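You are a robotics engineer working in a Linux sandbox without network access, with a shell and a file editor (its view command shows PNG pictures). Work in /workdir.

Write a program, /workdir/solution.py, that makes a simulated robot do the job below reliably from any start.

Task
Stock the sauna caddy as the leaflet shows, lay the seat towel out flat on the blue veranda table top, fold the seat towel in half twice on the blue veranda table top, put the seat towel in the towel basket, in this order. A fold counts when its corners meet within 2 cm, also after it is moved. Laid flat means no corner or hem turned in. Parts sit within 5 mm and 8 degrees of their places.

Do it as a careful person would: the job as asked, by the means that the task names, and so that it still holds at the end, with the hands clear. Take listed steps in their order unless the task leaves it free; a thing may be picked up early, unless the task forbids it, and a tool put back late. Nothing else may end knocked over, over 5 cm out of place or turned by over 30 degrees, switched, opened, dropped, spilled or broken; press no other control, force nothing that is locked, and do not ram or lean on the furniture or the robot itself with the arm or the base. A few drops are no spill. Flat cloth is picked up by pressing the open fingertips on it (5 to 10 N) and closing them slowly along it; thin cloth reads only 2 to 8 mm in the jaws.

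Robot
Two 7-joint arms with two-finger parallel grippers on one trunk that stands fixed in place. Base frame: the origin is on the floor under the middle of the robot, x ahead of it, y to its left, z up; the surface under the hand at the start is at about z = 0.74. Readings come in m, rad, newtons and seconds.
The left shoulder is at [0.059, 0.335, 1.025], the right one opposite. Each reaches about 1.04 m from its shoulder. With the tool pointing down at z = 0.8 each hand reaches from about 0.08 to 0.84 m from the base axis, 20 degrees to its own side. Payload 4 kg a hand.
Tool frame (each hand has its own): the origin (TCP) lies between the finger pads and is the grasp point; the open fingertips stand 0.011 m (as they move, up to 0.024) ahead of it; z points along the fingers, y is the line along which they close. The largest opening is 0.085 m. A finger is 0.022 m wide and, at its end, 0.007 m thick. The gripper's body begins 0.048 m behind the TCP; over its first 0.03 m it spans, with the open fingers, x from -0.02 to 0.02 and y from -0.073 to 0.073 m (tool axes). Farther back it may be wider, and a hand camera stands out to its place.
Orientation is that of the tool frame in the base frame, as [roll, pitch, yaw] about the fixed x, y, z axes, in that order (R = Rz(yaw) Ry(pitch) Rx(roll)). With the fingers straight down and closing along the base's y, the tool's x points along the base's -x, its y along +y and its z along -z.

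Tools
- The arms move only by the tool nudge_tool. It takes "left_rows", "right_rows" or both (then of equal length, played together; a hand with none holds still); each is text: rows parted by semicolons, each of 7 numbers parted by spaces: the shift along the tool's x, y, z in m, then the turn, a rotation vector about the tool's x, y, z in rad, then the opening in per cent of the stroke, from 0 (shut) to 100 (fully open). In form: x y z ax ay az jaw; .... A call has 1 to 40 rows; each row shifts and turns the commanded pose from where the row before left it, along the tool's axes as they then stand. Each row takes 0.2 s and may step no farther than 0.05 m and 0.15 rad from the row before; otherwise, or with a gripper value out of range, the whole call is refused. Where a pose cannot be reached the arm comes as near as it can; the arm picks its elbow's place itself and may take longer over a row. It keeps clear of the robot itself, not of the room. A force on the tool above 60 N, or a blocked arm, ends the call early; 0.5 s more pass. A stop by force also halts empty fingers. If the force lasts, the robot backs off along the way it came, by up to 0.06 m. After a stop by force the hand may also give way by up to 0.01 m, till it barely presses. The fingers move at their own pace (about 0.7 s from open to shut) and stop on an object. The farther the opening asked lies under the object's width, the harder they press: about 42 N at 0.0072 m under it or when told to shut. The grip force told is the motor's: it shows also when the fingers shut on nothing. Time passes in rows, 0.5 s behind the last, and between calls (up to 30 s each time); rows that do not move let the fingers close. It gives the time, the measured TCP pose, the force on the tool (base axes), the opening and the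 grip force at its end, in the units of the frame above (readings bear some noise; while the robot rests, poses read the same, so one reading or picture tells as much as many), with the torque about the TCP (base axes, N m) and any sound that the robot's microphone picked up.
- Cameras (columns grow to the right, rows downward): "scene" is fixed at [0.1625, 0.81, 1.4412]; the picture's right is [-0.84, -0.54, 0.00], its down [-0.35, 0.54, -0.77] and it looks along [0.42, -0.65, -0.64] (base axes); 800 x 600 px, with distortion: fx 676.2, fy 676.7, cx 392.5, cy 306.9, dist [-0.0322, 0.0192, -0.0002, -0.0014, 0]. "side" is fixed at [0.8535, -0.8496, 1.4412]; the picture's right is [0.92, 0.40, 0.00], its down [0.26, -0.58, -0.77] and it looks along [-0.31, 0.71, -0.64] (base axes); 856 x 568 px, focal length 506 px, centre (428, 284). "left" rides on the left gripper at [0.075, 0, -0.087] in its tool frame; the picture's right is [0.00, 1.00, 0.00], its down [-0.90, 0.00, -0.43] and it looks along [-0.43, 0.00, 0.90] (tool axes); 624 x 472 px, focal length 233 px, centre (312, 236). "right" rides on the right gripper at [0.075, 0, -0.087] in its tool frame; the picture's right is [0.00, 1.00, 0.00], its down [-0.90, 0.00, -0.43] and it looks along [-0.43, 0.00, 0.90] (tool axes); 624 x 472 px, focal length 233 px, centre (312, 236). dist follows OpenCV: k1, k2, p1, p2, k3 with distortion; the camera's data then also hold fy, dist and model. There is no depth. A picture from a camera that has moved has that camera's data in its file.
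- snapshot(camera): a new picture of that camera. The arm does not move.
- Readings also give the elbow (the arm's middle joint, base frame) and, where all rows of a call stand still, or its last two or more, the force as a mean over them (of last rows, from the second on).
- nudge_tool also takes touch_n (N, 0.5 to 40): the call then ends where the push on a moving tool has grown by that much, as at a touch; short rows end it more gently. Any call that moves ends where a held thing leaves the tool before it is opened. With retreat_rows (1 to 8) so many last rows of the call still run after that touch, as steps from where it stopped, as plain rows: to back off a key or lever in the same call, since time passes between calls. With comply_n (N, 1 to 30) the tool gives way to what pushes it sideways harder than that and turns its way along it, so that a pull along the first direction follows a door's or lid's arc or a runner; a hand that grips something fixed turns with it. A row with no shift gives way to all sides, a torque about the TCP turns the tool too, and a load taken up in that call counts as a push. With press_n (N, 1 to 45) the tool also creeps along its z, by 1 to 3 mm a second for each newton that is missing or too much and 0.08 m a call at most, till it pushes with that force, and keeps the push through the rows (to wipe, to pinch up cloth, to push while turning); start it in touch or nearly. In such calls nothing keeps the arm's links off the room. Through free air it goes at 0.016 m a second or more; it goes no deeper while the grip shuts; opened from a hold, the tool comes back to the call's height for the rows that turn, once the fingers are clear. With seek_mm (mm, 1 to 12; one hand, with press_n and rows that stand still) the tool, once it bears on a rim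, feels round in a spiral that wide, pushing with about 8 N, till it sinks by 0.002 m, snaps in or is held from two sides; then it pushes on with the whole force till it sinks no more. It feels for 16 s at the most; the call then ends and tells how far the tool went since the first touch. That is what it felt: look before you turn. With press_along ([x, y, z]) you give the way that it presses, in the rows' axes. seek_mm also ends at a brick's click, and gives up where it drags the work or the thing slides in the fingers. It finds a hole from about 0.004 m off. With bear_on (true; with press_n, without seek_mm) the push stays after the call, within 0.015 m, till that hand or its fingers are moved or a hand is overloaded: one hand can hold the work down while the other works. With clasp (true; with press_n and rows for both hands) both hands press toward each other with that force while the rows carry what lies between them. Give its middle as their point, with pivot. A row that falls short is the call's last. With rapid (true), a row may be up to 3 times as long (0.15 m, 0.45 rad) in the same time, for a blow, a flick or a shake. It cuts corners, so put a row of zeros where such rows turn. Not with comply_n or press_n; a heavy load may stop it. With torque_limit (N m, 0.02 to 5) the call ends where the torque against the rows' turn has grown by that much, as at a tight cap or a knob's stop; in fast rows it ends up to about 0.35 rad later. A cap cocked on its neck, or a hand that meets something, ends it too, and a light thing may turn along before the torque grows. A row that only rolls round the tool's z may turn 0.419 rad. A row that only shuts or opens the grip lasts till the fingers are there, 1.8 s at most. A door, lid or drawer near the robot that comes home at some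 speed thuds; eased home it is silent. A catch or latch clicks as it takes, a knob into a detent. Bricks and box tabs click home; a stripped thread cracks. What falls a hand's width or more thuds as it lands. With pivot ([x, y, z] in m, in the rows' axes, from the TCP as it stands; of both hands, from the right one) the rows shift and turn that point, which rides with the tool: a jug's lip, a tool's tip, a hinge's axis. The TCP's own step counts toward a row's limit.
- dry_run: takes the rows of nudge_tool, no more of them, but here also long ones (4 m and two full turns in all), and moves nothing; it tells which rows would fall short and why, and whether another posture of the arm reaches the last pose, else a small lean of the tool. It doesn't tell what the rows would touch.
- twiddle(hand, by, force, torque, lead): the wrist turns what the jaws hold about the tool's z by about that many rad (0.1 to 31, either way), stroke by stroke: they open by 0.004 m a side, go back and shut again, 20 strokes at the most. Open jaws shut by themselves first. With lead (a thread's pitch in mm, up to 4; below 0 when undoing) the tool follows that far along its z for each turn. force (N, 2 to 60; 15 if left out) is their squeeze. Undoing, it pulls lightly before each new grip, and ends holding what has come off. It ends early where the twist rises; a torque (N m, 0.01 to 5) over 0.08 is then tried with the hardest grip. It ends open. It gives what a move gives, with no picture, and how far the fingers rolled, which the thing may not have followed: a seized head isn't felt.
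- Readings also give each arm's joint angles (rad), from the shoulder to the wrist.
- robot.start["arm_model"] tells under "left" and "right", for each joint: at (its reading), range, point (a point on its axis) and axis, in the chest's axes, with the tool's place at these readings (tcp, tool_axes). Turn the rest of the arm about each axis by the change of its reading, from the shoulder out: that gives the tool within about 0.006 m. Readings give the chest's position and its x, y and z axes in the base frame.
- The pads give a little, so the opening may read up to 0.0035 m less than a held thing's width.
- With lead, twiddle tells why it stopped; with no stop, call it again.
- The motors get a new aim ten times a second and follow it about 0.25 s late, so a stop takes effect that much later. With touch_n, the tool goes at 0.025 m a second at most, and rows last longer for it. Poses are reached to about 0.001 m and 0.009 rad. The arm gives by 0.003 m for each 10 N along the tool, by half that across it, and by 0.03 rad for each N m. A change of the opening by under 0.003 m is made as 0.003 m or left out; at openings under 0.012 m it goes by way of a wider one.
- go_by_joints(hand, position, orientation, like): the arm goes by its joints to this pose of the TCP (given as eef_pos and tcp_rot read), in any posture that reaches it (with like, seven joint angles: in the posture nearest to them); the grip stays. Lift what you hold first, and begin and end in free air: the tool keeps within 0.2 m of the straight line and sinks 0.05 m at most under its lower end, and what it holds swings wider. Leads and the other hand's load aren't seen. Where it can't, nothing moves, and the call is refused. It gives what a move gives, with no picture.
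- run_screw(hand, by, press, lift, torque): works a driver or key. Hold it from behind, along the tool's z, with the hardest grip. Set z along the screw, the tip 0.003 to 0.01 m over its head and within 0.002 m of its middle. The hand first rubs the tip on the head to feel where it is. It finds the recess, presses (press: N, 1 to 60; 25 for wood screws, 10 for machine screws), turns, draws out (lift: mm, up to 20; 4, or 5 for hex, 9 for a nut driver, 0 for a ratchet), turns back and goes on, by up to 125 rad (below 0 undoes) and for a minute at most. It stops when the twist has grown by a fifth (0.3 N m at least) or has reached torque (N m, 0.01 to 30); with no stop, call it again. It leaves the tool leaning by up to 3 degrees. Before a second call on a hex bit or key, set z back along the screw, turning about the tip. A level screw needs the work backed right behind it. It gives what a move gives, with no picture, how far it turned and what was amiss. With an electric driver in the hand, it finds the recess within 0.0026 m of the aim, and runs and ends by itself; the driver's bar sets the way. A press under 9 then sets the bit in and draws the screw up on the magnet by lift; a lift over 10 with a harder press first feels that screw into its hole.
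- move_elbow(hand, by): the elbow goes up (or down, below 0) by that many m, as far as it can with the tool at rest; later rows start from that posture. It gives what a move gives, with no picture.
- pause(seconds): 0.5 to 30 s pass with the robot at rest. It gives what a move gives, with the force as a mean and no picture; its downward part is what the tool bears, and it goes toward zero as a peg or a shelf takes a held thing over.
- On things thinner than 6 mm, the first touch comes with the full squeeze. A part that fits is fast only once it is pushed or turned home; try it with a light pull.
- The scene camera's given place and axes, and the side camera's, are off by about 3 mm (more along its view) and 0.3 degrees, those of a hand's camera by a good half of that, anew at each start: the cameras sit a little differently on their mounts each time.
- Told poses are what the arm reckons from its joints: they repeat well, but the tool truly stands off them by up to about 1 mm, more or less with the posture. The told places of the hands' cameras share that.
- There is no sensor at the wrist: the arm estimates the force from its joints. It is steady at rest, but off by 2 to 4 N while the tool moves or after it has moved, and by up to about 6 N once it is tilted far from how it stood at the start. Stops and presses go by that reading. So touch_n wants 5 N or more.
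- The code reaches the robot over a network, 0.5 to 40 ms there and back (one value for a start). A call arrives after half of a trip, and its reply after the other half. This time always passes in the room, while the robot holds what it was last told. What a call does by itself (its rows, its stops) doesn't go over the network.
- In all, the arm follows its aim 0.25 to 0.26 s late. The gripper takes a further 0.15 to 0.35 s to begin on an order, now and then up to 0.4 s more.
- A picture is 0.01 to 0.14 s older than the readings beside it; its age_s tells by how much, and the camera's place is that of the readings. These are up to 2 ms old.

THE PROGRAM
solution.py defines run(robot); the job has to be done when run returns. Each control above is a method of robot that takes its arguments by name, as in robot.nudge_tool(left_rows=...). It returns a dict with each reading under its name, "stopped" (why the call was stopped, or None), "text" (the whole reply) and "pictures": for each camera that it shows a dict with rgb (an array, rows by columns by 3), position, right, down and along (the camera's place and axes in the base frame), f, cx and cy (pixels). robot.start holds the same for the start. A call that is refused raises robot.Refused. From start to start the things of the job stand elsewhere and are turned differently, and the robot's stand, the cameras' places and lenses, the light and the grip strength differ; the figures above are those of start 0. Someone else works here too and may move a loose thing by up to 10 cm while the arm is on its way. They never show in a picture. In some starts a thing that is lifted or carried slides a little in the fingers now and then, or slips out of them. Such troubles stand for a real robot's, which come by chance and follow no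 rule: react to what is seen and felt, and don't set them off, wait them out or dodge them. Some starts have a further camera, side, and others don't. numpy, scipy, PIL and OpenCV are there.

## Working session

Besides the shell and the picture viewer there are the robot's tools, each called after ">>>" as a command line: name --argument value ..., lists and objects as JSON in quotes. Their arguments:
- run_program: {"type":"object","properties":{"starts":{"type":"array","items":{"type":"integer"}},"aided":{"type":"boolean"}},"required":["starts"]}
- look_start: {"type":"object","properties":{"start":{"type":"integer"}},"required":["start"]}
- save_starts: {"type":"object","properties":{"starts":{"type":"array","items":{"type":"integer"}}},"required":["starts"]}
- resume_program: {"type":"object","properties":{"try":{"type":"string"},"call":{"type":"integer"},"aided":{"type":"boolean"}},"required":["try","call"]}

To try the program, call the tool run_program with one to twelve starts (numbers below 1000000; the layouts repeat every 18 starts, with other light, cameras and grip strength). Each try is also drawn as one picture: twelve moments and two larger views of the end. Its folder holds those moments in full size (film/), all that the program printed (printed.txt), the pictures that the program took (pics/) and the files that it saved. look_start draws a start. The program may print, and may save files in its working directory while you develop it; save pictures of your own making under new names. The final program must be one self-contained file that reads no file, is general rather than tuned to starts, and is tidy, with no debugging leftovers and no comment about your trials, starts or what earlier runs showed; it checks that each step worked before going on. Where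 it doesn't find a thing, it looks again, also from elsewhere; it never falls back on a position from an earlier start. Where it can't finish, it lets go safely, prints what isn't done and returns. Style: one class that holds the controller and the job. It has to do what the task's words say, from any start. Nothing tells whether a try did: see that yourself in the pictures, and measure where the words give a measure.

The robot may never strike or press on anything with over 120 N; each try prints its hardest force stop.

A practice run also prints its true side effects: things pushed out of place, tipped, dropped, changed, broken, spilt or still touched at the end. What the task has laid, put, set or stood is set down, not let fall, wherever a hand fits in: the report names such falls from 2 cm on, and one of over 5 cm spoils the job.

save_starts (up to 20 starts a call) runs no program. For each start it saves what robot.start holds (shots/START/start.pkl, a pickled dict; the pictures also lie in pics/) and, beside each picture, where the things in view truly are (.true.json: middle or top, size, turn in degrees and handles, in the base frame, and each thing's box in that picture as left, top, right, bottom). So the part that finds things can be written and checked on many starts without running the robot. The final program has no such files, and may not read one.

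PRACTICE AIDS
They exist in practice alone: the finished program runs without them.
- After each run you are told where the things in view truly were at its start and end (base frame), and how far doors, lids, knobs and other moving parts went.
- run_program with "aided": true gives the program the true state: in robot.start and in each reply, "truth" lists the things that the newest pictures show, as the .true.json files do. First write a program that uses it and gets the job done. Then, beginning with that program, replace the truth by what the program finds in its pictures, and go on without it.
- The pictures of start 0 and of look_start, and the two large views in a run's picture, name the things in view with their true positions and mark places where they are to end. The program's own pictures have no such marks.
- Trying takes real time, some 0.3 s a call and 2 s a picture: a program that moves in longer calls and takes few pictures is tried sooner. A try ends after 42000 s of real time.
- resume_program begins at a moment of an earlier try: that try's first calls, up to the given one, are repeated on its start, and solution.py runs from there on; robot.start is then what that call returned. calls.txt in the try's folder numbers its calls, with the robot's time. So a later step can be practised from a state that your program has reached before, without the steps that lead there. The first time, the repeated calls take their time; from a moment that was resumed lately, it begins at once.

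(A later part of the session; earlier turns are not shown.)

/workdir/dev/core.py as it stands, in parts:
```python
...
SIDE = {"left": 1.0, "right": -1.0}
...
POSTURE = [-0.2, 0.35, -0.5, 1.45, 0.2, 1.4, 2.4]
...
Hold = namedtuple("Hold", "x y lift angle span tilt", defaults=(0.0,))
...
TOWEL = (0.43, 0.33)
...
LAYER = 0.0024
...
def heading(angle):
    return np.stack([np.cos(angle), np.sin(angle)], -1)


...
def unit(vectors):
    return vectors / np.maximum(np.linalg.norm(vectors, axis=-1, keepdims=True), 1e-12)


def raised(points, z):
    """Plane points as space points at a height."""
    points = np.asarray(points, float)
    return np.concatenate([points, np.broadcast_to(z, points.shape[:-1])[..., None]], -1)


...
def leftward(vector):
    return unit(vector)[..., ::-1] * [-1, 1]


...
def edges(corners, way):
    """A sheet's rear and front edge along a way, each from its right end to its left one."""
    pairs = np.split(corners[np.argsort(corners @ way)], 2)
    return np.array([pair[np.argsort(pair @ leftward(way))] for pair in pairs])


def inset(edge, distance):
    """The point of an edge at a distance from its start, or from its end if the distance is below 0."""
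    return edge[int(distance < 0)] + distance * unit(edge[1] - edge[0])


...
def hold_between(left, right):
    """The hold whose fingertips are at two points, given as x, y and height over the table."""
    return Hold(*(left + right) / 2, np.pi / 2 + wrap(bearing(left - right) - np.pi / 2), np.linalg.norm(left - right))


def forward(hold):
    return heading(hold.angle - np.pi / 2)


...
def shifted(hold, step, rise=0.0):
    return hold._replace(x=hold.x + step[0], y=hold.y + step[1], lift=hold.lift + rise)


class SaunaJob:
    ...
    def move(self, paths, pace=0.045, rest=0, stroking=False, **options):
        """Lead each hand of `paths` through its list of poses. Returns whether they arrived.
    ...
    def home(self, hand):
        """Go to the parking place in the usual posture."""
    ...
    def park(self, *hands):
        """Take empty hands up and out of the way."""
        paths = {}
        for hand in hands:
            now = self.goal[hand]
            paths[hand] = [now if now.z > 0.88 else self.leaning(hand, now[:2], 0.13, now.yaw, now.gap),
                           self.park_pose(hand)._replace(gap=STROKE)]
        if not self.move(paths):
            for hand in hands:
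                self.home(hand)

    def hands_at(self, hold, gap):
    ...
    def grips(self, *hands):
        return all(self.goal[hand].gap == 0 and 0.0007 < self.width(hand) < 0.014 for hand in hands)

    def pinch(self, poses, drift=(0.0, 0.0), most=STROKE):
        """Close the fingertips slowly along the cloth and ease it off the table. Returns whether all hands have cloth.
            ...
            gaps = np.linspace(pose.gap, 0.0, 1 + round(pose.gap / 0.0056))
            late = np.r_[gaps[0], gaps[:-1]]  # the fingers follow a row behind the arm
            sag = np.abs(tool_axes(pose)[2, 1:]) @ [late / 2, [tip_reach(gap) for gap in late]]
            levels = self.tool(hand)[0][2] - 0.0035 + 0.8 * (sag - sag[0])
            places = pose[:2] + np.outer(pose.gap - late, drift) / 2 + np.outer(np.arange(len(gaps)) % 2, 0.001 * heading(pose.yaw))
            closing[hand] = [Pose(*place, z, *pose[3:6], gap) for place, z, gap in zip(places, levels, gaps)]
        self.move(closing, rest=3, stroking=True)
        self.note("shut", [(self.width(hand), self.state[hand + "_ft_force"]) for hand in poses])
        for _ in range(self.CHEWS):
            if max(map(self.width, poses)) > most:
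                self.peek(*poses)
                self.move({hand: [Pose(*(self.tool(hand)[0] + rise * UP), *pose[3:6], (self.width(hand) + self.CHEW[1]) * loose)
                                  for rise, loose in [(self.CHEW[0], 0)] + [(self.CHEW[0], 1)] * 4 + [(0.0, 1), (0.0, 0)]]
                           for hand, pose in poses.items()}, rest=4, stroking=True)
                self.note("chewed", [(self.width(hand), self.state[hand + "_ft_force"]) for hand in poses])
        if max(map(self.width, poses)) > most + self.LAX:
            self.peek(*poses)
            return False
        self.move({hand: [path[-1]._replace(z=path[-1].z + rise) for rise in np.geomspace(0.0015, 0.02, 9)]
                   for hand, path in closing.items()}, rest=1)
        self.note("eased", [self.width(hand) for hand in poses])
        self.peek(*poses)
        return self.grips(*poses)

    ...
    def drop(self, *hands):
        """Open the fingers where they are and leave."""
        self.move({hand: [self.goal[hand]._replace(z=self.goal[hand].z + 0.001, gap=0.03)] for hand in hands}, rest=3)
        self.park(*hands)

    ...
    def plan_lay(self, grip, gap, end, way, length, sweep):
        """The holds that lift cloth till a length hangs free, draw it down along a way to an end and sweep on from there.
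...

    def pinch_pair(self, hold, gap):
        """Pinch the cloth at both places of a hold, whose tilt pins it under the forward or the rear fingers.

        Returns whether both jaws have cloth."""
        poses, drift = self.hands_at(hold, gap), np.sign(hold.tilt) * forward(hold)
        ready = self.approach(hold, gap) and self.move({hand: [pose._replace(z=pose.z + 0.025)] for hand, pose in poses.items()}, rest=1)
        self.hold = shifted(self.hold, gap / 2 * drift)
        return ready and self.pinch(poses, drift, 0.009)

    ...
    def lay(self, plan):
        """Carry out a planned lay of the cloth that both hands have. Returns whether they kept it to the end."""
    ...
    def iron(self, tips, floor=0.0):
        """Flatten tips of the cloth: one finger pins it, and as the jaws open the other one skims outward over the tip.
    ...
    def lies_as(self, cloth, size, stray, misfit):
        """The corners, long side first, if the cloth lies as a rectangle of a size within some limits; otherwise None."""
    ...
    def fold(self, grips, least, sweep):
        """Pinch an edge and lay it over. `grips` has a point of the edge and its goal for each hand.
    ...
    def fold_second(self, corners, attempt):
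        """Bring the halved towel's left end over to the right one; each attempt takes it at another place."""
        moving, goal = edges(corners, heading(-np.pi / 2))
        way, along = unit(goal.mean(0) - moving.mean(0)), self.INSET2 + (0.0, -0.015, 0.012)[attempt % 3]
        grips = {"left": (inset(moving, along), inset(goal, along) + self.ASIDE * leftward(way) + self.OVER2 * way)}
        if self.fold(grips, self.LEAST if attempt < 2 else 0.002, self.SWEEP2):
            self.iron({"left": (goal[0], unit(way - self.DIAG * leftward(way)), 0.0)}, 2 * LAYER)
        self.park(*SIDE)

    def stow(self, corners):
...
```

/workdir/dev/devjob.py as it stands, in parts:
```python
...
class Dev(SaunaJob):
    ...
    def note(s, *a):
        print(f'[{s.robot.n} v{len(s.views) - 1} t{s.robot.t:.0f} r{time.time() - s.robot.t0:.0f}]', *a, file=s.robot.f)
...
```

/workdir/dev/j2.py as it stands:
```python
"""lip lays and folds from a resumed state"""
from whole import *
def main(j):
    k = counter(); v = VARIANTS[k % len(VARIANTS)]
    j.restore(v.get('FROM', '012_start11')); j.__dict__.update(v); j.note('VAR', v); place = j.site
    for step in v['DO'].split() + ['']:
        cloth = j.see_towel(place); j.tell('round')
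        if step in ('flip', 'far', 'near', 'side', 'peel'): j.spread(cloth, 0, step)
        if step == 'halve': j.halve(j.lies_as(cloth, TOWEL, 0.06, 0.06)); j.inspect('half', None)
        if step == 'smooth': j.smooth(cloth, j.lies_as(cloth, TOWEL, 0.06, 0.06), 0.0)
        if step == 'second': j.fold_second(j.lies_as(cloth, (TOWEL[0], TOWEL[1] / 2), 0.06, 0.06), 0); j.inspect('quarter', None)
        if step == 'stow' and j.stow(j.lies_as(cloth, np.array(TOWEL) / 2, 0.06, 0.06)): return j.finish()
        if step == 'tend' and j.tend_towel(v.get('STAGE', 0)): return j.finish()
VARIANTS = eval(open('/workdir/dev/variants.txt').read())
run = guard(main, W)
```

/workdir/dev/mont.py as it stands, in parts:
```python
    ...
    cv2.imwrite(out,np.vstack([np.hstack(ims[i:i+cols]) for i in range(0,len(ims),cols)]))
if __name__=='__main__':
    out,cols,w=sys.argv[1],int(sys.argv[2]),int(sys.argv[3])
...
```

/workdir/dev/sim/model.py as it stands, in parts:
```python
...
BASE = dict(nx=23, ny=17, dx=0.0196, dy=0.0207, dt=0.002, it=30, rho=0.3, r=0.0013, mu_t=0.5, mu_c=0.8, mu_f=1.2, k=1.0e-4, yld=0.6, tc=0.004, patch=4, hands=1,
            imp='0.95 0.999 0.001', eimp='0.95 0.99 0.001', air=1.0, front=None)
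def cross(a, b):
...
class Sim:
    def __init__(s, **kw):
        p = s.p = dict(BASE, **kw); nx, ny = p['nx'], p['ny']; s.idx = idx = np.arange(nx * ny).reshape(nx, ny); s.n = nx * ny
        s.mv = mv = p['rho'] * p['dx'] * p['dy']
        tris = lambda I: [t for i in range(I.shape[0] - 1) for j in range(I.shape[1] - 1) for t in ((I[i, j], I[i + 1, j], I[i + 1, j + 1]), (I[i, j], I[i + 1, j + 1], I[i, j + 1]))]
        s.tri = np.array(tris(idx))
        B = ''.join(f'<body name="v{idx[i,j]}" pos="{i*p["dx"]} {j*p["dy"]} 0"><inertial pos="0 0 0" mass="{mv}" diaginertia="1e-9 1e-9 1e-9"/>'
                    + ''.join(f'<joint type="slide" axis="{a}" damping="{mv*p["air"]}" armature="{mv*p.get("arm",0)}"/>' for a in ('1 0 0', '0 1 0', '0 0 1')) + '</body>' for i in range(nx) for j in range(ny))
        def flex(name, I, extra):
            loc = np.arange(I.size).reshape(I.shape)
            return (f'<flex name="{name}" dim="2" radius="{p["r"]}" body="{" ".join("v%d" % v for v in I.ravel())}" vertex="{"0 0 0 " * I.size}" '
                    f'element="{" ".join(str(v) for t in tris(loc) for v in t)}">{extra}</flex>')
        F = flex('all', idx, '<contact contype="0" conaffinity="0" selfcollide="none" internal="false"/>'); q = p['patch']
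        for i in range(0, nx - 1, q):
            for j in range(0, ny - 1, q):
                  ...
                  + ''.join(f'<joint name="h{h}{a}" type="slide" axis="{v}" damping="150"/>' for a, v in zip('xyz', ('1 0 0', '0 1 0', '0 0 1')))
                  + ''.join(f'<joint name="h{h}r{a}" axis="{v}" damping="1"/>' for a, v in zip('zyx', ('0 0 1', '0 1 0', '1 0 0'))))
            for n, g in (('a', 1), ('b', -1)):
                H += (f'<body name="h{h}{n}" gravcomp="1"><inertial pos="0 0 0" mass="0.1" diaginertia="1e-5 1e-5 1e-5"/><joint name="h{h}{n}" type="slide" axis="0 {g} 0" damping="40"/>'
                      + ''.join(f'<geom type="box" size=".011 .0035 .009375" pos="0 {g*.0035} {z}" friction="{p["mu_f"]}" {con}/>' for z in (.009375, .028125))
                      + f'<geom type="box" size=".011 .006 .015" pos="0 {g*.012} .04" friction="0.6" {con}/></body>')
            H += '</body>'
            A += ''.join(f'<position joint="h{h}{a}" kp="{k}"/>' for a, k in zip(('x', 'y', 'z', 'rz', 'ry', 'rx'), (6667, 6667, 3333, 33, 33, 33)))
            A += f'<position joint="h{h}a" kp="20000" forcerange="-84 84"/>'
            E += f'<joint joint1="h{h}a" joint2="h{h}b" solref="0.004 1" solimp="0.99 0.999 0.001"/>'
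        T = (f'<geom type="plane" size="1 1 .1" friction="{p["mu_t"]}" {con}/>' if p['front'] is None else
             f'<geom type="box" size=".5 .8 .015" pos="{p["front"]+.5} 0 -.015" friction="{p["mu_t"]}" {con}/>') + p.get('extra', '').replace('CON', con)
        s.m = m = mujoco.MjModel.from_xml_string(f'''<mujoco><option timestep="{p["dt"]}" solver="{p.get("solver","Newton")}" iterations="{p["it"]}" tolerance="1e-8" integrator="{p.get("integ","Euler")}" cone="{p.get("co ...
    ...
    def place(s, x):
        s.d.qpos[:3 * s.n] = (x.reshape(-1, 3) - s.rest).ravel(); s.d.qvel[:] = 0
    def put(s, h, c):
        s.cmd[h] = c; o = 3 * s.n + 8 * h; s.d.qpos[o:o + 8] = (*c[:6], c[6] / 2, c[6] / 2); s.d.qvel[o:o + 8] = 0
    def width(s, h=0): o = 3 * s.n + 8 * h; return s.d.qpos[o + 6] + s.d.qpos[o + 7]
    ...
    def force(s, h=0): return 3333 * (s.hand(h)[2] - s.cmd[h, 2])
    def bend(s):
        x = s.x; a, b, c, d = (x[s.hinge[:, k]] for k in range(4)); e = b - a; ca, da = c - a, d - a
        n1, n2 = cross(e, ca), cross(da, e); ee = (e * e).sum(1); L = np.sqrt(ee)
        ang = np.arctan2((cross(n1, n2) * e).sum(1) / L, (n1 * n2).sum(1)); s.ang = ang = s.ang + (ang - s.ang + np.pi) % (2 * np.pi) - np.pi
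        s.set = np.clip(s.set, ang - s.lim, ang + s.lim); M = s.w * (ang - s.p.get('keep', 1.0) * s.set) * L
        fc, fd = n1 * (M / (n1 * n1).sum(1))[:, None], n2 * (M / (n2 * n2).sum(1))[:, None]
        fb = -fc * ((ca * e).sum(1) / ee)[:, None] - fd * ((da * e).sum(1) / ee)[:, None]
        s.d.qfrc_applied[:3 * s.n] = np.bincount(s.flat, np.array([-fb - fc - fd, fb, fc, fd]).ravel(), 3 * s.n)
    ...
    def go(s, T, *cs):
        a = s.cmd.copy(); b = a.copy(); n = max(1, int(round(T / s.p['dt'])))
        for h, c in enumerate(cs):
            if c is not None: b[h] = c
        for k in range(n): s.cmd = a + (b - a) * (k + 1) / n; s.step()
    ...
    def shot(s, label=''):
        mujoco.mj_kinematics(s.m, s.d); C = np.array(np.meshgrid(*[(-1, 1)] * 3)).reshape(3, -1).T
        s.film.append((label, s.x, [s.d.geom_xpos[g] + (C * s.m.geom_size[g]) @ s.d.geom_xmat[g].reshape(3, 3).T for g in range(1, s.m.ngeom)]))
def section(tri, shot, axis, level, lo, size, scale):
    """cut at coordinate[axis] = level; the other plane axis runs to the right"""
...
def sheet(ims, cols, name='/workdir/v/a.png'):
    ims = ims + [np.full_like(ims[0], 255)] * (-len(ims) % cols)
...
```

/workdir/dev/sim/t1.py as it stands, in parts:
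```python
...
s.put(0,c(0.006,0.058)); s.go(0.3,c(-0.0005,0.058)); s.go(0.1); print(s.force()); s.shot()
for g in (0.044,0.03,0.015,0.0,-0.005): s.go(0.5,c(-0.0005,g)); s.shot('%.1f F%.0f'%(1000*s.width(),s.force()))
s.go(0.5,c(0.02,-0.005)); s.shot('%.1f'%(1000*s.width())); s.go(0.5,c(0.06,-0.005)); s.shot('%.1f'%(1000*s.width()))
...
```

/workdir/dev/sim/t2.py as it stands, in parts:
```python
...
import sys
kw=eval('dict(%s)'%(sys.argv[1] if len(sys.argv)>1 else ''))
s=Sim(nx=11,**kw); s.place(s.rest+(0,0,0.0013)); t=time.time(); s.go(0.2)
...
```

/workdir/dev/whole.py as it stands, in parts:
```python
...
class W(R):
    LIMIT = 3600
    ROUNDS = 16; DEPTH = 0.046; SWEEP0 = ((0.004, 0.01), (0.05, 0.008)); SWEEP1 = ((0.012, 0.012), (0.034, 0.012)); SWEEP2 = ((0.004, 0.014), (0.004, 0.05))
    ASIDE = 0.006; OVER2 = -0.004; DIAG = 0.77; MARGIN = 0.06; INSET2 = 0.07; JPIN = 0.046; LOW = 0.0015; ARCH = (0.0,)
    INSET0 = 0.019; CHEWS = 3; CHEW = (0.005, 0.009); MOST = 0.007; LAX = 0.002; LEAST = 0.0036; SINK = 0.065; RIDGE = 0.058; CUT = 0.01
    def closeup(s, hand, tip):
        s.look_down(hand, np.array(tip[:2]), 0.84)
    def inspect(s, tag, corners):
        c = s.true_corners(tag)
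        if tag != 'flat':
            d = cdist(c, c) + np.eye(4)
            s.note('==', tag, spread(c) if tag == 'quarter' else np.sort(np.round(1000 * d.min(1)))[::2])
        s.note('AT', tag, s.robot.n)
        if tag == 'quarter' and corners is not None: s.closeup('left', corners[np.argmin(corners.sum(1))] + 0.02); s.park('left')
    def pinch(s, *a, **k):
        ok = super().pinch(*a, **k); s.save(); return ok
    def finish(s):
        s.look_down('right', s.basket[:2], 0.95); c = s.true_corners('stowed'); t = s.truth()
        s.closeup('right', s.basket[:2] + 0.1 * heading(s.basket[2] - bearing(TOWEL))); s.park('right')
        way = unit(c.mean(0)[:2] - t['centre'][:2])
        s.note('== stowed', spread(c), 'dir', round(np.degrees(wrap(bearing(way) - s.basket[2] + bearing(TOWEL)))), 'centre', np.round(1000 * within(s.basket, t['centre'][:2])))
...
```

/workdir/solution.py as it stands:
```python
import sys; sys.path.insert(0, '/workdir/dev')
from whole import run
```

```bash
cd /workdir; for d in runs/092_start11 runs/093_start36 runs/093_start43 runs/093_start37 runs/093_start38; do echo "## $d"; grep -E ' C (half|pinched|down|left|quarter|stowed)' $d/log.txt | tail -9 | cut -d']' -f2- | cut -c1-140; done
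```

```text
## runs/092_start11
 C half [[350, 233, 13], [365, -196, 11], [369, -197, 0], [356, 238, 3]] 0.754
 C pinched [[358, 218, 31], [364, -191, 11], [368, -192, 0], [367, 222, 23]] 0.772
 C down [[375, -128, 34], [363, -192, 11], [367, -193, 0], [384, -125, 26]] 0.775
 C left [[376, -197, 13], [362, -193, 8], [367, -193, 0], [380, -189, 13]] 0.76
 C quarter [[375, -196, 5], [361, -192, 0], [368, -190, 0], [376, -190, 10]] 0.758
 C pinched [[393, -152, 42], [389, -147, 7], [395, -152, 8], [393, -149, 51]] 0.792
 C down [[574, -490, 59], [569, -492, 25], [575, -489, 25], [569, -488, 68]] 0.809
 C left [[608, -536, 19], [598, -539, 5], [594, -537, 5], [600, -534, 24]] 0.767
 C stowed [[608, -534, 9], [597, -539, 6], [594, -534, 5], [600, -535, 15]] 0.767
## runs/093_start36
 C half [[470, 221, 0], [463, -213, 8], [461, -213, 11], [465, 215, 0]] 0.753
 C pinched [[484, 206, 6], [462, -212, 9], [460, -212, 11], [475, 202, 12]] 0.771
 C down [[486, -138, 5], [462, -211, 9], [460, -212, 12], [470, -143, 16]] 0.771
 C left [[470, -211, 9], [461, -212, 7], [460, -212, 9], [463, -217, 10]] 0.76
 C quarter [[469, -206, 8], [462, -208, 5], [461, -207, 7], [464, -212, 8]] 0.759
 C pinched [[502, -173, 37], [492, -166, 17], [495, -169, 22], [494, -167, 25]] 0.782
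 C down [[659, -456, 54], [653, -463, 35], [656, -460, 40], [654, -462, 43]] 0.799
 C left [[699, -497, 24], [696, -495, 15], [705, -499, 19], [706, -497, 19]] 0.77
 C stowed [[703, -501, 15], [703, -497, 8], [705, -500, 10], [708, -495, 9]] 0.766
## runs/093_start43
 C half [[343, 241, 0], [331, -194, 1], [327, -200, 3], [334, 231, 3]] 0.755
 C pinched [[354, 225, 7], [328, -190, 1], [324, -196, 3], [342, 223, 15]] 0.772
 C down [[365, -117, 4], [328, -190, 1], [325, -195, 3], [343, -124, 12]] 0.779
 C left [[344, -196, 14], [328, -190, 0], [324, -195, 2], [333, -200, 12]] 0.76
 C quarter [[342, -197, 10], [330, -189, 0], [325, -195, 1], [334, -201, 9]] 0.758
 C pinched [[358, -156, 45], [358, -156, 5], [355, -151, 10], [366, -161, 23]] 0.786
 C down [[566, -428, 61], [569, -432, 14], [565, -430, 26], [575, -418, 39]] 0.802
 C left [[616, -446, 21], [596, -447, 5], [605, -457, 5], [614, -445, 7]] 0.77
 C stowed [[620, -444, 17], [595, -443, 5], [607, -456, 5], [616, -445, 5]] 0.768
## runs/093_start37
 C down [[392, 134, 25], [407, -252, 43], [711, -274, 0], [715, 153, 0]] 0.784
 C down [[400, 153, 2], [400, -278, 11], [403, -283, 1], [405, 152, 0]] 0.768
 C half [[404, 152, 2], [407, -278, 11], [410, -284, 2], [410, 151, 0]] 0.752
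 C down [[625, 136, 1], [613, -227, 21], [358, -261, 4], [383, 171, 0]] 0.773
 C down [[399, 144, 0], [420, -291, 0], [416, -292, 4], [398, 140, 2]] 0.767
 C half [[409, 145, 0], [431, -289, 0], [426, -291, 4], [409, 141, 2]] 0.766
 C pinched [[425, 125, 8], [428, -284, 0], [423, -285, 5], [422, 128, 22]] 0.775
 C down [[446, -215, 7], [428, -285, 0], [424, -287, 5], [433, -218, 19]] 0.785
 C left [[432, -284, 19], [429, -289, 0], [424, -290, 7], [435, -297, 14]] 0.79
## runs/093_start38
 C half [[316, 232, 0], [322, -205, 0], [319, -205, 4], [318, 222, 11]] 0.752
 C pinched [[341, 211, 17], [319, -200, 0], [316, -201, 4], [344, 213, 36]] 0.778
 C down [[359, -120, 12], [317, -200, 0], [314, -201, 3], [356, -112, 24]] 0.781
 C left [[337, -122, 5], [317, -200, 0], [314, -201, 4], [313, -144, 31]] 0.772
 C quarter [[333, -118, 8], [315, -197, 0], [312, -198, 4], [313, -148, 26]] 0.767
 C pinched [[332, -117, 18], [346, -156, 11], [339, -152, 20], [335, -133, 31]] 0.775
 C down [[527, -474, 26], [574, -454, 29], [569, -459, 38], [548, -464, 49]] 0.794
 C left [[546, -493, 22], [605, -484, 15], [611, -488, 24], [566, -496, 31]] 0.772
 C stowed [[546, -498, 12], [609, -488, 9], [617, -489, 14], [569, -502, 27]] 0.768
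```

```bash
cd /workdir/dev/sim; python - <<'E'
s=open('model.py').read()
s=s.replace('''pos="{i*p["dx"]} {j*p["dy"]} 0"><inertial pos="0 0 0" mass="{mv}"''','''pos="{i*p["dx"]+p.get("s",0)*max(0,j-(ny-1)/2)/((ny-1)/2)} {j*p["dy"]} 0"><inertial pos="0 0 0" mass="{mv*(p.get("tail",1) if i==nx-1 else 1)}"''')
s=s.replace('forcerange="-84 84"','forcerange="-{p.get("F",30)} {p.get("F",30)}"')
s=s.replace("for t in ((I[i, j], I[i + 1, j], I[i + 1, j + 1]), (I[i, j], I[i + 1, j + 1], I[i, j + 1]))]","for t in (((I[i, j], I[i + 1, j], I[i + 1, j + 1]), (I[i, j], I[i + 1, j + 1], I[i, j + 1])) if p.get('diag', 1) else ((I[i, j], I[i + 1, j], I[i, j + 1]), (I[i + 1, j], I[i + 1, j + 1], I[i, j + 1])))]")
open('model.py','w').write(s)
E
python --version; cat > h.py <<'E'
"""two-layer hem pinches"""
from model import *
import model, sys
def half(c=0.02, **kw):
    kw = dict(dict(nx=8, tail=14, yld=1.6, dt=0.003, tc=0.006, arm=3), **kw); s = Sim(k=0.3 * 9.81 * c ** 3, **kw); ny = s.p['ny']; model.NY = ny; m = (ny - 1) // 2
    x = s.rest.copy().reshape(-1, ny, 3); x[:, m + 1:, 1] = 2 * m * s.p['dy'] - x[:, m + 1:, 1]; x[..., 2] = 0.0013; x[:, m + 1:, 2] = 0.0040; x[:, m + 1, 2] = 0.007
    s.place(x); s.bend(); s.set = np.where(abs(s.ang) > 2, s.ang - np.sign(s.ang) * 0.3, 0); s.go(0.25); return s
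def tips(y, uo, zo, ui, zi):
    """pad edges in mm -> command; fingers close along x"""
    o, i = np.array([uo, zo]) / 1000, np.array([ui, zi]) / 1000; d = i - o; mid = (o + i) / 2
    return (mid[0], y, mid[1], -np.pi / 2, 0, np.arctan2(d[1], d[0]), np.hypot(*d))
def cmd(y, u, z, lean, gap): return (u / 1000, y, z / 1000, -np.pi / 2, 0, lean, gap / 1000)
def cut(s, y, size=(0.085, 0.06), scale=1800): return [section(s.tri, f, 1, y + 1e-4, (-0.012, -0.003), size, scale) for f in s.film]
def plain(s, y, edge, depth=46):
    s.put(0, tips(y, edge - 12, 3, edge + depth, 6)); s.go(0.2, tips(y, edge - 4, -2, edge + depth, 1)); s.shot('F%.0f' % s.force())
    for g in (36, 26, 16): s.go(0.35, cmd(y, edge + depth - g / 2, -0.5, 0.05, g)); s.shot('%.1f F%.0f' % (1000 * s.width(), s.force()))
    s.go(0.6, cmd(y, edge + depth, -0.5, 0.05, 0)); s.shot('%.1f F%.0f' % (1000 * s.width(), s.force()))
    s.go(0.5, cmd(y, edge + depth, 20, 0.05, 0)); s.shot('%.1f' % (1000 * s.width()))
if __name__ == '__main__':
    from multiprocessing import Pool
    kw = eval('dict(%s)' % (sys.argv[1] if len(sys.argv) > 1 else ''))
    def one(st):
        t = time.time(); s = half(s=st / 1000, **kw); plain(s, 0.07, min(0, 0.58 * st)); print(st, round(time.time() - t)); return cut(s, 0.07)
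    with Pool(2) as P: sheet(sum(P.map(one, (-8, 0, 6, 14)), []), 6)
E
python h.py
```

```text
Python 3.13.15multiprocessing.pool.RemoteTraceback: 
"""
Traceback (most recent call last):
  File "/workdir/dev/sim/h.py", line 23, in one
    t = time.time(); s = half(s=st / 1000, **kw); plain(s, 0.07, min(0, 0.58 * st)); print(st, round(time.time() - t)); return cut(s, 0.07)
                         ~~~~^^^^^^^^^^^^^^^^^^^
  File "/workdir/dev/sim/h.py", line 5, in half
    kw = dict(dict(nx=8, tail=14, yld=1.6, dt=0.003, tc=0.006, arm=3), **kw); s = Sim(k=0.3 * 9.81 * c ** 3, **kw); ny = s.p['ny']; model.NY = ny; m = (ny - 1) // 2
                                                                                  ~~~^^^^^^^^^^^^^^^^^^^^^^^^^^^^^
TypeError: Sim.__init__() got multiple values for argument 's'
"""

The above exception was the direct cause of the following exception:

Traceback (most recent call last):
  File "/workdir/dev/sim/h.py", line 24, in <module>
    with Pool(2) as P: sheet(sum(P.map(one, (-8, 0, 6, 14)), []), 6)
                                 ~~~~~^^^^^^^^^^^^^^^^^^^^^
TypeError: Sim.__init__() got multiple values for argument 's'
```

View /workdir/v/a.png

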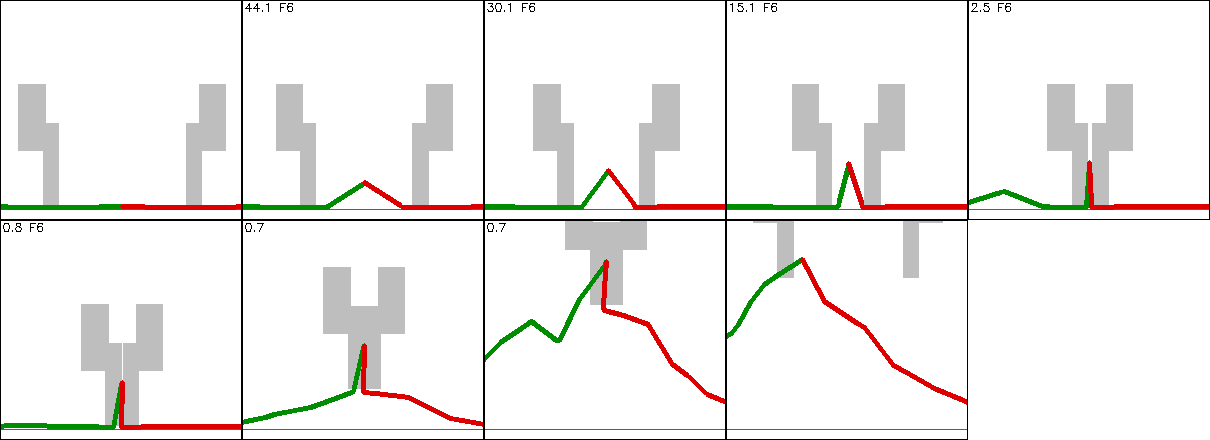

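```bash
cd /workdir/dev/sim; sed -i 's/p.get("s",0)/p.get("stag",0)/' model.py; sed -i 's/half(s=st/half(stag=st/' h.py; time python h.py
```

```text
-8 8
6 9
0 11
14 7
real	0m18.854s
user	0m34.990s
sys	0m0.147s
```

View /workdir/v/a.png

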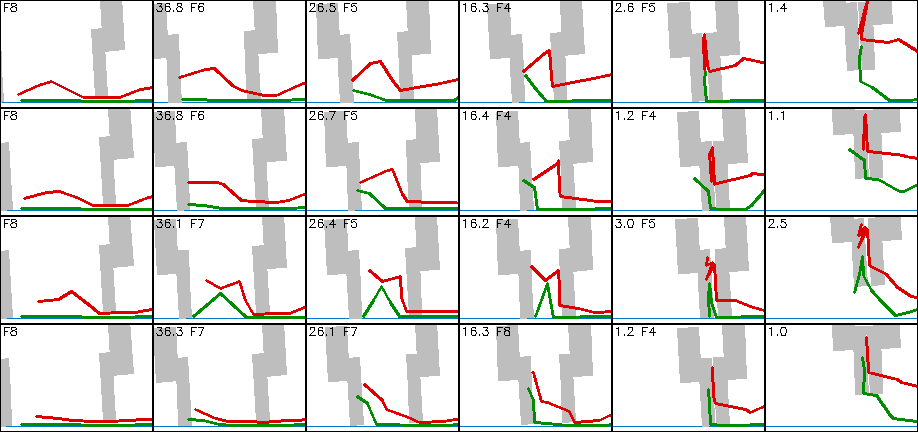

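```bash
cd /workdir/dev/sim; sed -i 's/s.go(0.25); return s/s.go(0.5); return s/; s/s.put(0, tips(y, edge - 12, 3, edge + depth, 6)); s.go(0.2,/s.put(0, tips(y, edge - 12, 9, edge + depth, 12)); s.shot(); s.go(0.3,/; s/\[\]), 6)/[]), 7)/' h.py; time python h.py "imp='0.99 0.9999 0.001',eimp='0.99 0.999 0.001',c=0.016"
```

```text
-8 12
14 8
0 11
6 10
real	0m21.359s
user	0m40.120s
sys	0m0.176s
```

View /workdir/v/a.png

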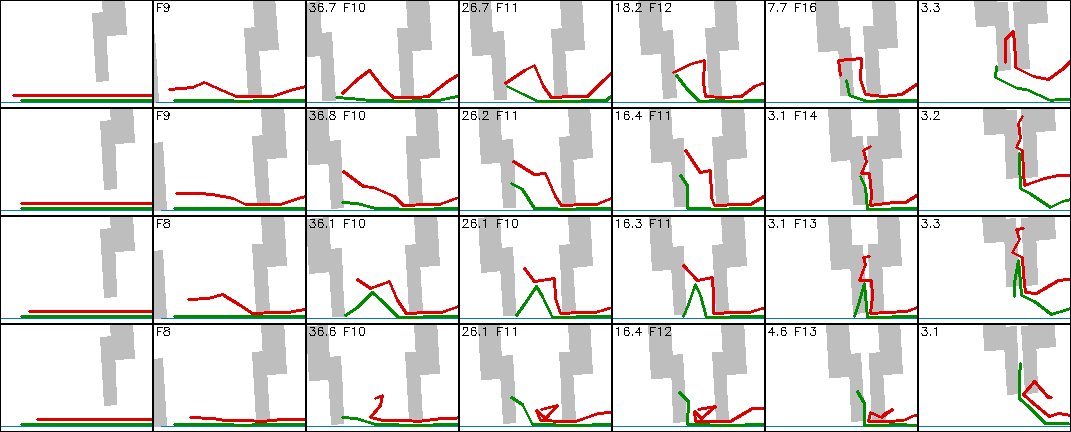

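```bash
cd /workdir/dev/sim; cat > h2.py <<'E'
from h import *
from multiprocessing import Pool
kw = eval('dict(%s)' % sys.argv[1]); P = eval(sys.argv[2]); Y = float(sys.argv[3]) if len(sys.argv) > 3 else 0.07
def play(s, y, edge, P):
    def c(p):
        if len(p) == 4: return tips(y, edge + p[0], p[1], edge + p[2], p[3])
        return cmd(y, edge + p[0], p[1], p[2], 0)
    p = P[0]; s.put(0, c((p[0], p[1] + 7, p[2], p[3] + 7))); s.go(0.25, c(p))
    for p in P[1:]:
        s.go(0.4, c(p)); s.shot('%.1f F%.0f' % (1000 * s.width(), s.force()))
    s.go(0.5, c((p[0], p[1] + 25, p[2]))); s.shot('%.1f' % (1000 * s.width()))
def one(st):
    s = half(stag=st / 1000, **dict(dict(imp='0.99 0.9999 0.001', eimp='0.95 0.99 0.001', c=0.02, air=40), **kw)); play(s, Y, min(0, (1 - Y / 0.165) * st), P); return cut(s, Y, (0.1, 0.065), 1500)
with Pool(2) as Q: r = Q.map(one, (-12, -5, 3, 12)); sheet(sum(r, []), len(r[0]))
E
time python h2.py "" "[(-3,-1.5,72,2),(10,-1.5,72,2),(16,8,72,2),(26,16,72,2),(36,18,72,8),(40,5,64,14),(46,7,0.2)]"
```

```text
real	0m24.588s
user	0m44.631s
sys	0m0.194s
```

View /workdir/v/a.png

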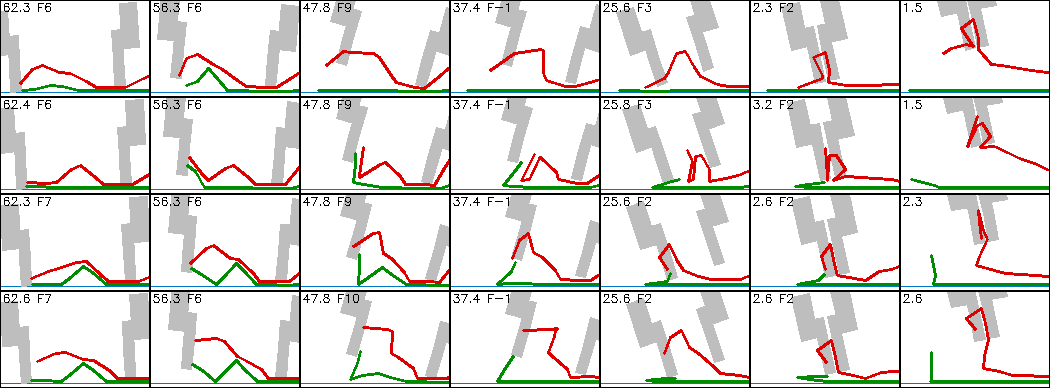

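```bash
cd /workdir
cp dev/core.py dev/core_093.py; python - <<'E'
s=open('/workdir/dev/core.py').read()
a=s.index("        for _ in range(self.CHEWS):"); b=s.index("        if max(map(self.width, poses)) > most + self.LAX:")
s=s[:a]+s[b:]
s=s.replace("most + self.LAX","most")
s=s.replace('''        if not self.move(paths):
            for hand in hands:
                self.home(hand)
''','''        arrived = self.move(paths)
        for hand in hands:
            if not arrived or np.abs(np.subtract(self.state[hand + "_joint angles"], POSTURE)[[0, 2, 4]]).max() > 0.9:
                self.note("HOME", hand, self.state[hand + "_joint angles"])
                self.home(hand)
''')
s=s.replace('''    def pinch_pair(self, hold, gap):''','''    def pinch_pair(self, hold, gap, most=0.009):''').replace("self.pinch(poses, drift, 0.009)","self.pinch(poses, drift, most)")
s=s.replace('''        if self.fold(grips, self.LEAST if attempt < 2 else 0.002, self.SWEEP2):
            self.iron({"left": (goal[0], unit(way - self.DIAG * leftward(way)), 0.0)}, 2 * LAYER)
        self.park(*SIDE)
''','''        self.fold(grips, self.LEAST, self.SWEEP2)
        self.park(*SIDE)

    def crease_grip(self, corners):
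        """The hold and the opening for taking the folded towel by both ends of its first crease."""
        crease, gap = edges(corners, heading(0.0))[1], self.DEPTH3 + 0.016
        edge = hold_between(*raised([inset(crease, -self.INSET3[0]), inset(crease, self.INSET3[1])], 0.0))
        return shifted(edge, (gap / 2 - self.DEPTH3) * forward(edge))._replace(tilt=-self.TILT3), gap

    def square_up(self, corners):
        """Let the folded towel's four layers hang from the first crease, and lay them down together."""
        grip, gap = self.crease_grip(corners)
        end = Hold(self.site[0] - 0.01, self.site[1], 0.014, np.pi / 2, grip.span, self.LEAN3)
        plan = self.plan_lay(grip, gap, end, heading(0.0), TOWEL[1] / 2 - self.DEPTH3 + 0.01, self.SWEEP3)
        if plan is not None and self.pinch_pair(grip, gap, 0.014):
            self.lay(plan)
        else:
            self.drop(*SIDE)
''')
open('/workdir/dev/core.py','w').write(s)
s=open('/workdir/dev/whole.py').read()
s=s.replace("INSET0 = 0.019; CHEWS = 3; CHEW = (0.005, 0.009); MOST = 0.007; LAX = 0.002; LEAST = 0.0036;","DEPTH3 = 0.05; INSET3 = (0.03, 0.022); TILT3 = 0.08; LEAN3 = 0.5; SWEEP3 = ((0.004, 0.014), (0.03, 0.016))\n    INSET0 = 0.019; MOST = 0.0125; LEAST = 0.001;")
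s=s.replace("ASIDE = 0.006; OVER2 = -0.004;","ASIDE = -0.006; OVER2 = -0.006;").replace("INSET2 = 0.07","INSET2 = 0.1")
open('/workdir/dev/whole.py','w').write(s)
s=open('/workdir/dev/j2.py').read()
s=s.replace("        if step == 'stow'","        if step == 'square': j.square_up(j.lies_as(cloth, np.array(TOWEL) / 2, 0.1, 0.1)); j.inspect('quarter', None)\n        if step == 'stow'")
open('/workdir/dev/j2.py','w').write(s)
E
echo "[dict(FROM='093_start48', DO='second square square')]" > dev/variants.txt; echo 0 > dev/count.txt
printf "import sys; sys.path.insert(0, '/workdir/dev')\nfrom j2 import run\n" > solution.py; python -c "import solution"; grep -n "AT half" runs/093_start48/log.txt
```

```text
137:[270 v59 t472 r1804] AT half 270
148:[284 v62 t497 r1931] AT half 284
159:[298 v65 t521 r2062] AT half 298
```

>>> resume_program --try "093_start48" --call 270 --aided true

```text
start 48: the program ran to its end; ended at 562 s after 46 calls; force stops 0; side effects: none; picture: runs/094_start48/film.png
truly, at the start (base frame, m): sauna caddy middle [0.467, 0.405, 0.751], turned -106.0 degrees; brown scent bottle middle [0.365, 0.054, 0.785], turned -21.0 degrees; green scent bottle middle [0.593, 0.131, 0.785], turned -97.0 degrees; grey scent bottle middle [0.605, 0.192, 0.785], turned -51.0 degrees; foot balm pot middle [0.309, 0.153, 0.766], turned 176.0 degrees; round yellow soap middle [0.596, 0.03, 0.758], turned 32.0 degrees; round bath brush middle [0.281, 0.073, 0.773], turned -104.0 degrees; berry cordial can middle [0.476, 0.241, 0.786], turned 92.0 degrees; berry cordial can middle [0.479, 0.103, 0.786], turned 64.0 degrees; seat towel middle [0.396, -0.065, 0.759], its own corners [[0.406, 0.04, 0.741], [0.461, -0.108, 0.741], [0.342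, -0.18, 0.742], [0.297, -0.013, 0.756]], 27% lying open; blue veranda table top top [0.57, 0.0, 0.74], turned -90.0 degrees; towel basket top [0.498, -0.392, 0.745], turned -77.0 degrees; sauna caddy leaflet middle [0.773, 0.359, 0.873], turned -89.0 degrees; towel basket middle [0.498, -0.392, 0.76], turned -77.0 degrees
truly, at the end (base frame, m): sauna caddy middle [0.467, 0.405, 0.751], turned -106.0 degrees; brown scent bottle middle [0.517, 0.426, 0.793], turned -54.0 degrees; green scent bottle middle [0.498, 0.361, 0.793], turned -33.0 degrees; grey scent bottle middle [0.444, 0.448, 0.793], turned -51.0 degrees; foot balm pot middle [0.424, 0.379, 0.774], turned -172.0 degrees; round yellow soap middle [0.37, 0.468, 0.766], turned 36.0 degrees; round bath brush middle [0.35, 0.402, 0.781], turned -104.0 degrees; berry cordial can middle [0.573, 0.34, 0.794], turned -5.0 degrees; berry cordial can middle [0.592, 0.407, 0.794], turned 60.0 degrees; seat towel middle [0.384, 0.038, 0.746], its own corners [[0.245, 0.013, 0.742], [0.324, -0.079, 0.741], [0.304, -0.066, 0.741], [0.248, 0.032, 0.745]], 31% lying open; blue veranda table top top [0.57, 0.0, 0.74], turned -90.0 degrees; towel basket top [0.498, -0.392, 0.745], turned -77.0 degrees; towel basket middle [0.498, -0.392, 0.76], turned -77.0 degrees
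```

```bash
cd /workdir; cat runs/094_start48/log.txt | tail -60; ls runs/094_start48; cat dev/variants.txt; cat dev/j2.py
```

```text
[0 v-1 t472 r0] calibrated [0.4656 0.4054 4.4413] 1 [-0.3375 -0.9046  0.2188 -0.1862 -3.0881  1.2843]
[0 v-1 t472 r0] leaflet [0.6778 0.3603 0.034 ]
[0 v-1 t472 r0] front 0.22600000000000012 basket [ 0.4988 -0.3902  0.219 ]
[0 v-1 t472 r0] site [0.445 0.015]
[0 v-1 t472 r0] STOCKED
[0 v-1 t472 r0] VAR {'FROM': '093_start48', 'DO': 'second square square'}
[2 v0 t474 r2] T round open 0.5 top 0.753 [[0.318, 0.231, 0.744], [0.314, -0.201, 0.743], [0.313, -0.208, 0.741], [0.323, 0.227, 0.741]]
[2 v0 t474 r2] sheet [-2.  5. 11.  2.] stray 7.4 area 1.042
[3 v0 t476 r3] HOME right [-2.546, -0.093, -2.505, 1.539, -0.052, 1.527, 2.981]
[6 v0 t487 r13] touch left [ 0.413  0.213  0.761 -0.028 -0.    -0.05   0.058] -0.0001
[7 v0 t490 r30] shut [(0.0066, [-0.3, 2.6, 10.7])]
[8 v0 t493 r45] eased [0.0027]
[10 v1 t493 r47] C pinched [[349, 229, 1], [313, -198, 2], [311, -206, 0], [355, 221, 0]] 0.772
[13 v1 t499 r78] C down [[329, -112, 27], [313, -198, 2], [311, -206, 0], [379, -107, 15]] 0.774
[19 v3 t504 r90] C left [[337, -117, 29], [313, -198, 2], [311, -206, 0], [381, -113, 16]] 0.774
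[21 v3 t508 r93] C quarter [[337, -117, 29], [313, -198, 2], [311, -206, 0], [381, -113, 16]] 0.774
[21 v3 t508 r94] == quarter 117
[21 v3 t508 r94] AT quarter 21
[23 v4 t511 r96] T round open 0.26 top 0.774 [[0.337, -0.117, 0.77], [0.313, -0.198, 0.743], [0.311, -0.206, 0.741], [0.381, -0.113, 0.757]]
[23 v4 t511 r96] sheet [1. 3. 1. 3.] stray 4.0 area 1.037
[28 v4 t529 r111] touch left [ 0.462 -0.017  0.76   4.679  0.021 -0.079  0.066] -0.0001
[29 v4 t531 r116] touch right [ 0.462 -0.182  0.76  -4.712  0.018  0.08   0.066] -0.0
[30 v4 t534 r135] shut [(0.0074, [1.7, -2.7, 11.3]), (0.0027, [1.0, -0.5, 10.7])]
[31 v4 t537 r150] eased [0.007, 0.0027]
[34 v6 t541 r176] hung True [0.007, 0.0023]
[35 v6 t541 r177] C hung [[185, 3, -8], [190, -75, 58], [220, -67, 25], [158, 9, 0]] 0.939
[37 v6 t543 r193] C sunk [[186, 8, -124], [193, -74, -57], [227, -54, -88], [161, 48, -48]] 0.824
[39 v6 t547 r222] C down [[242, 15, 0], [321, -79, 0], [301, -66, 0], [246, 34, 2]] 0.775
[44 v6 t560 r242] C quarter [[245, 13, 1], [324, -79, 0], [304, -66, 0], [248, 32, 4]] 0.766
[44 v6 t560 r242] == quarter 134
[44 v6 t560 r242] AT quarter 44
[46 v7 t562 r245] T round open 0.31 top 0.766 [[0.245, 0.013, 0.742], [0.324, -0.079, 0.741], [0.304, -0.066, 0.741], [0.248, 0.032, 0.745]]
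[46 v7 t562 r245] sheet [ -4.   2.  36. 101.] stray 70.7 area 1.263
[46 v7 t562 r245] Traceback (most recent call last):
  File "/workdir/dev/res.py", line 38, in run
    try: fn(j)
         ~~^^^
  File "/workdir/dev/j2.py", line 12, in main
    if step == 'square': j.square_up(j.lies_as(cloth, np.array(TOWEL) / 2, 0.1, 0.1)); j.inspect('quarter', None)
                         ~~~~~~~~~~~^^^^^^^^^^^^^^^^^^^^^^^^^^^^^^^^^^^^^^^^^^^^^^^^^
  File "/workdir/dev/core.py", line 1523, in square_up
    grip, gap = self.crease_grip(corners)
                ~~~~~~~~~~~~~~~~^^^^^^^^^
  File "/workdir/dev/core.py", line 1517, in crease_grip
    crease, gap = edges(corners, heading(0.0))[1], self.DEPTH3 + 0.016
                  ~~~~~^^^^^^^^^^^^^^^^^^^^^^^
  File "/workdir/dev/core.py", line 525, in edges
    pairs = np.split(corners[np.argsort(corners @ way)], 2)
                                        ~~~~~~~~^~~~~
ValueError: matmul: Input operand 0 does not have enough dimensions (has 0, gufunc core with signature (n?,k),(k,m?)->(n?,m?) requires 1)

calls.txt
film
film.png
log.txt
pics
printed.txt
solution.py
views.pkl
[dict(FROM='093_start48', DO='second square square')]
"""lip lays and folds from a resumed state"""
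from whole import *
def main(j):
    k = counter(); v = VARIANTS[k % len(VARIANTS)]
    j.restore(v.get('FROM', '012_start11')); j.__dict__.update(v); j.note('VAR', v); place = j.site
    for step in v['DO'].split() + ['']:
        cloth = j.see_towel(place); j.tell('round')
        if step in ('flip', 'far', 'near', 'side', 'peel'): j.spread(cloth, 0, step)
        if step == 'halve': j.halve(j.lies_as(cloth, TOWEL, 0.06, 0.06)); j.inspect('half', None)
        if step == 'smooth': j.smooth(cloth, j.lies_as(cloth, TOWEL, 0.06, 0.06), 0.0)
        if step == 'second': j.fold_second(j.lies_as(cloth, (TOWEL[0], TOWEL[1] / 2), 0.06, 0.06), 0); j.inspect('quarter', None)
        if step == 'square': j.square_up(j.lies_as(cloth, np.array(TOWEL) / 2, 0.1, 0.1)); j.inspect('quarter', None)
        if step == 'stow' and j.stow(j.lies_as(cloth, np.array(TOWEL) / 2, 0.06, 0.06)): return j.finish()
        if step == 'tend' and j.tend_towel(v.get('STAGE', 0)): return j.finish()
VARIANTS = eval(open('/workdir/dev/variants.txt').read())
run = guard(main, W)
```

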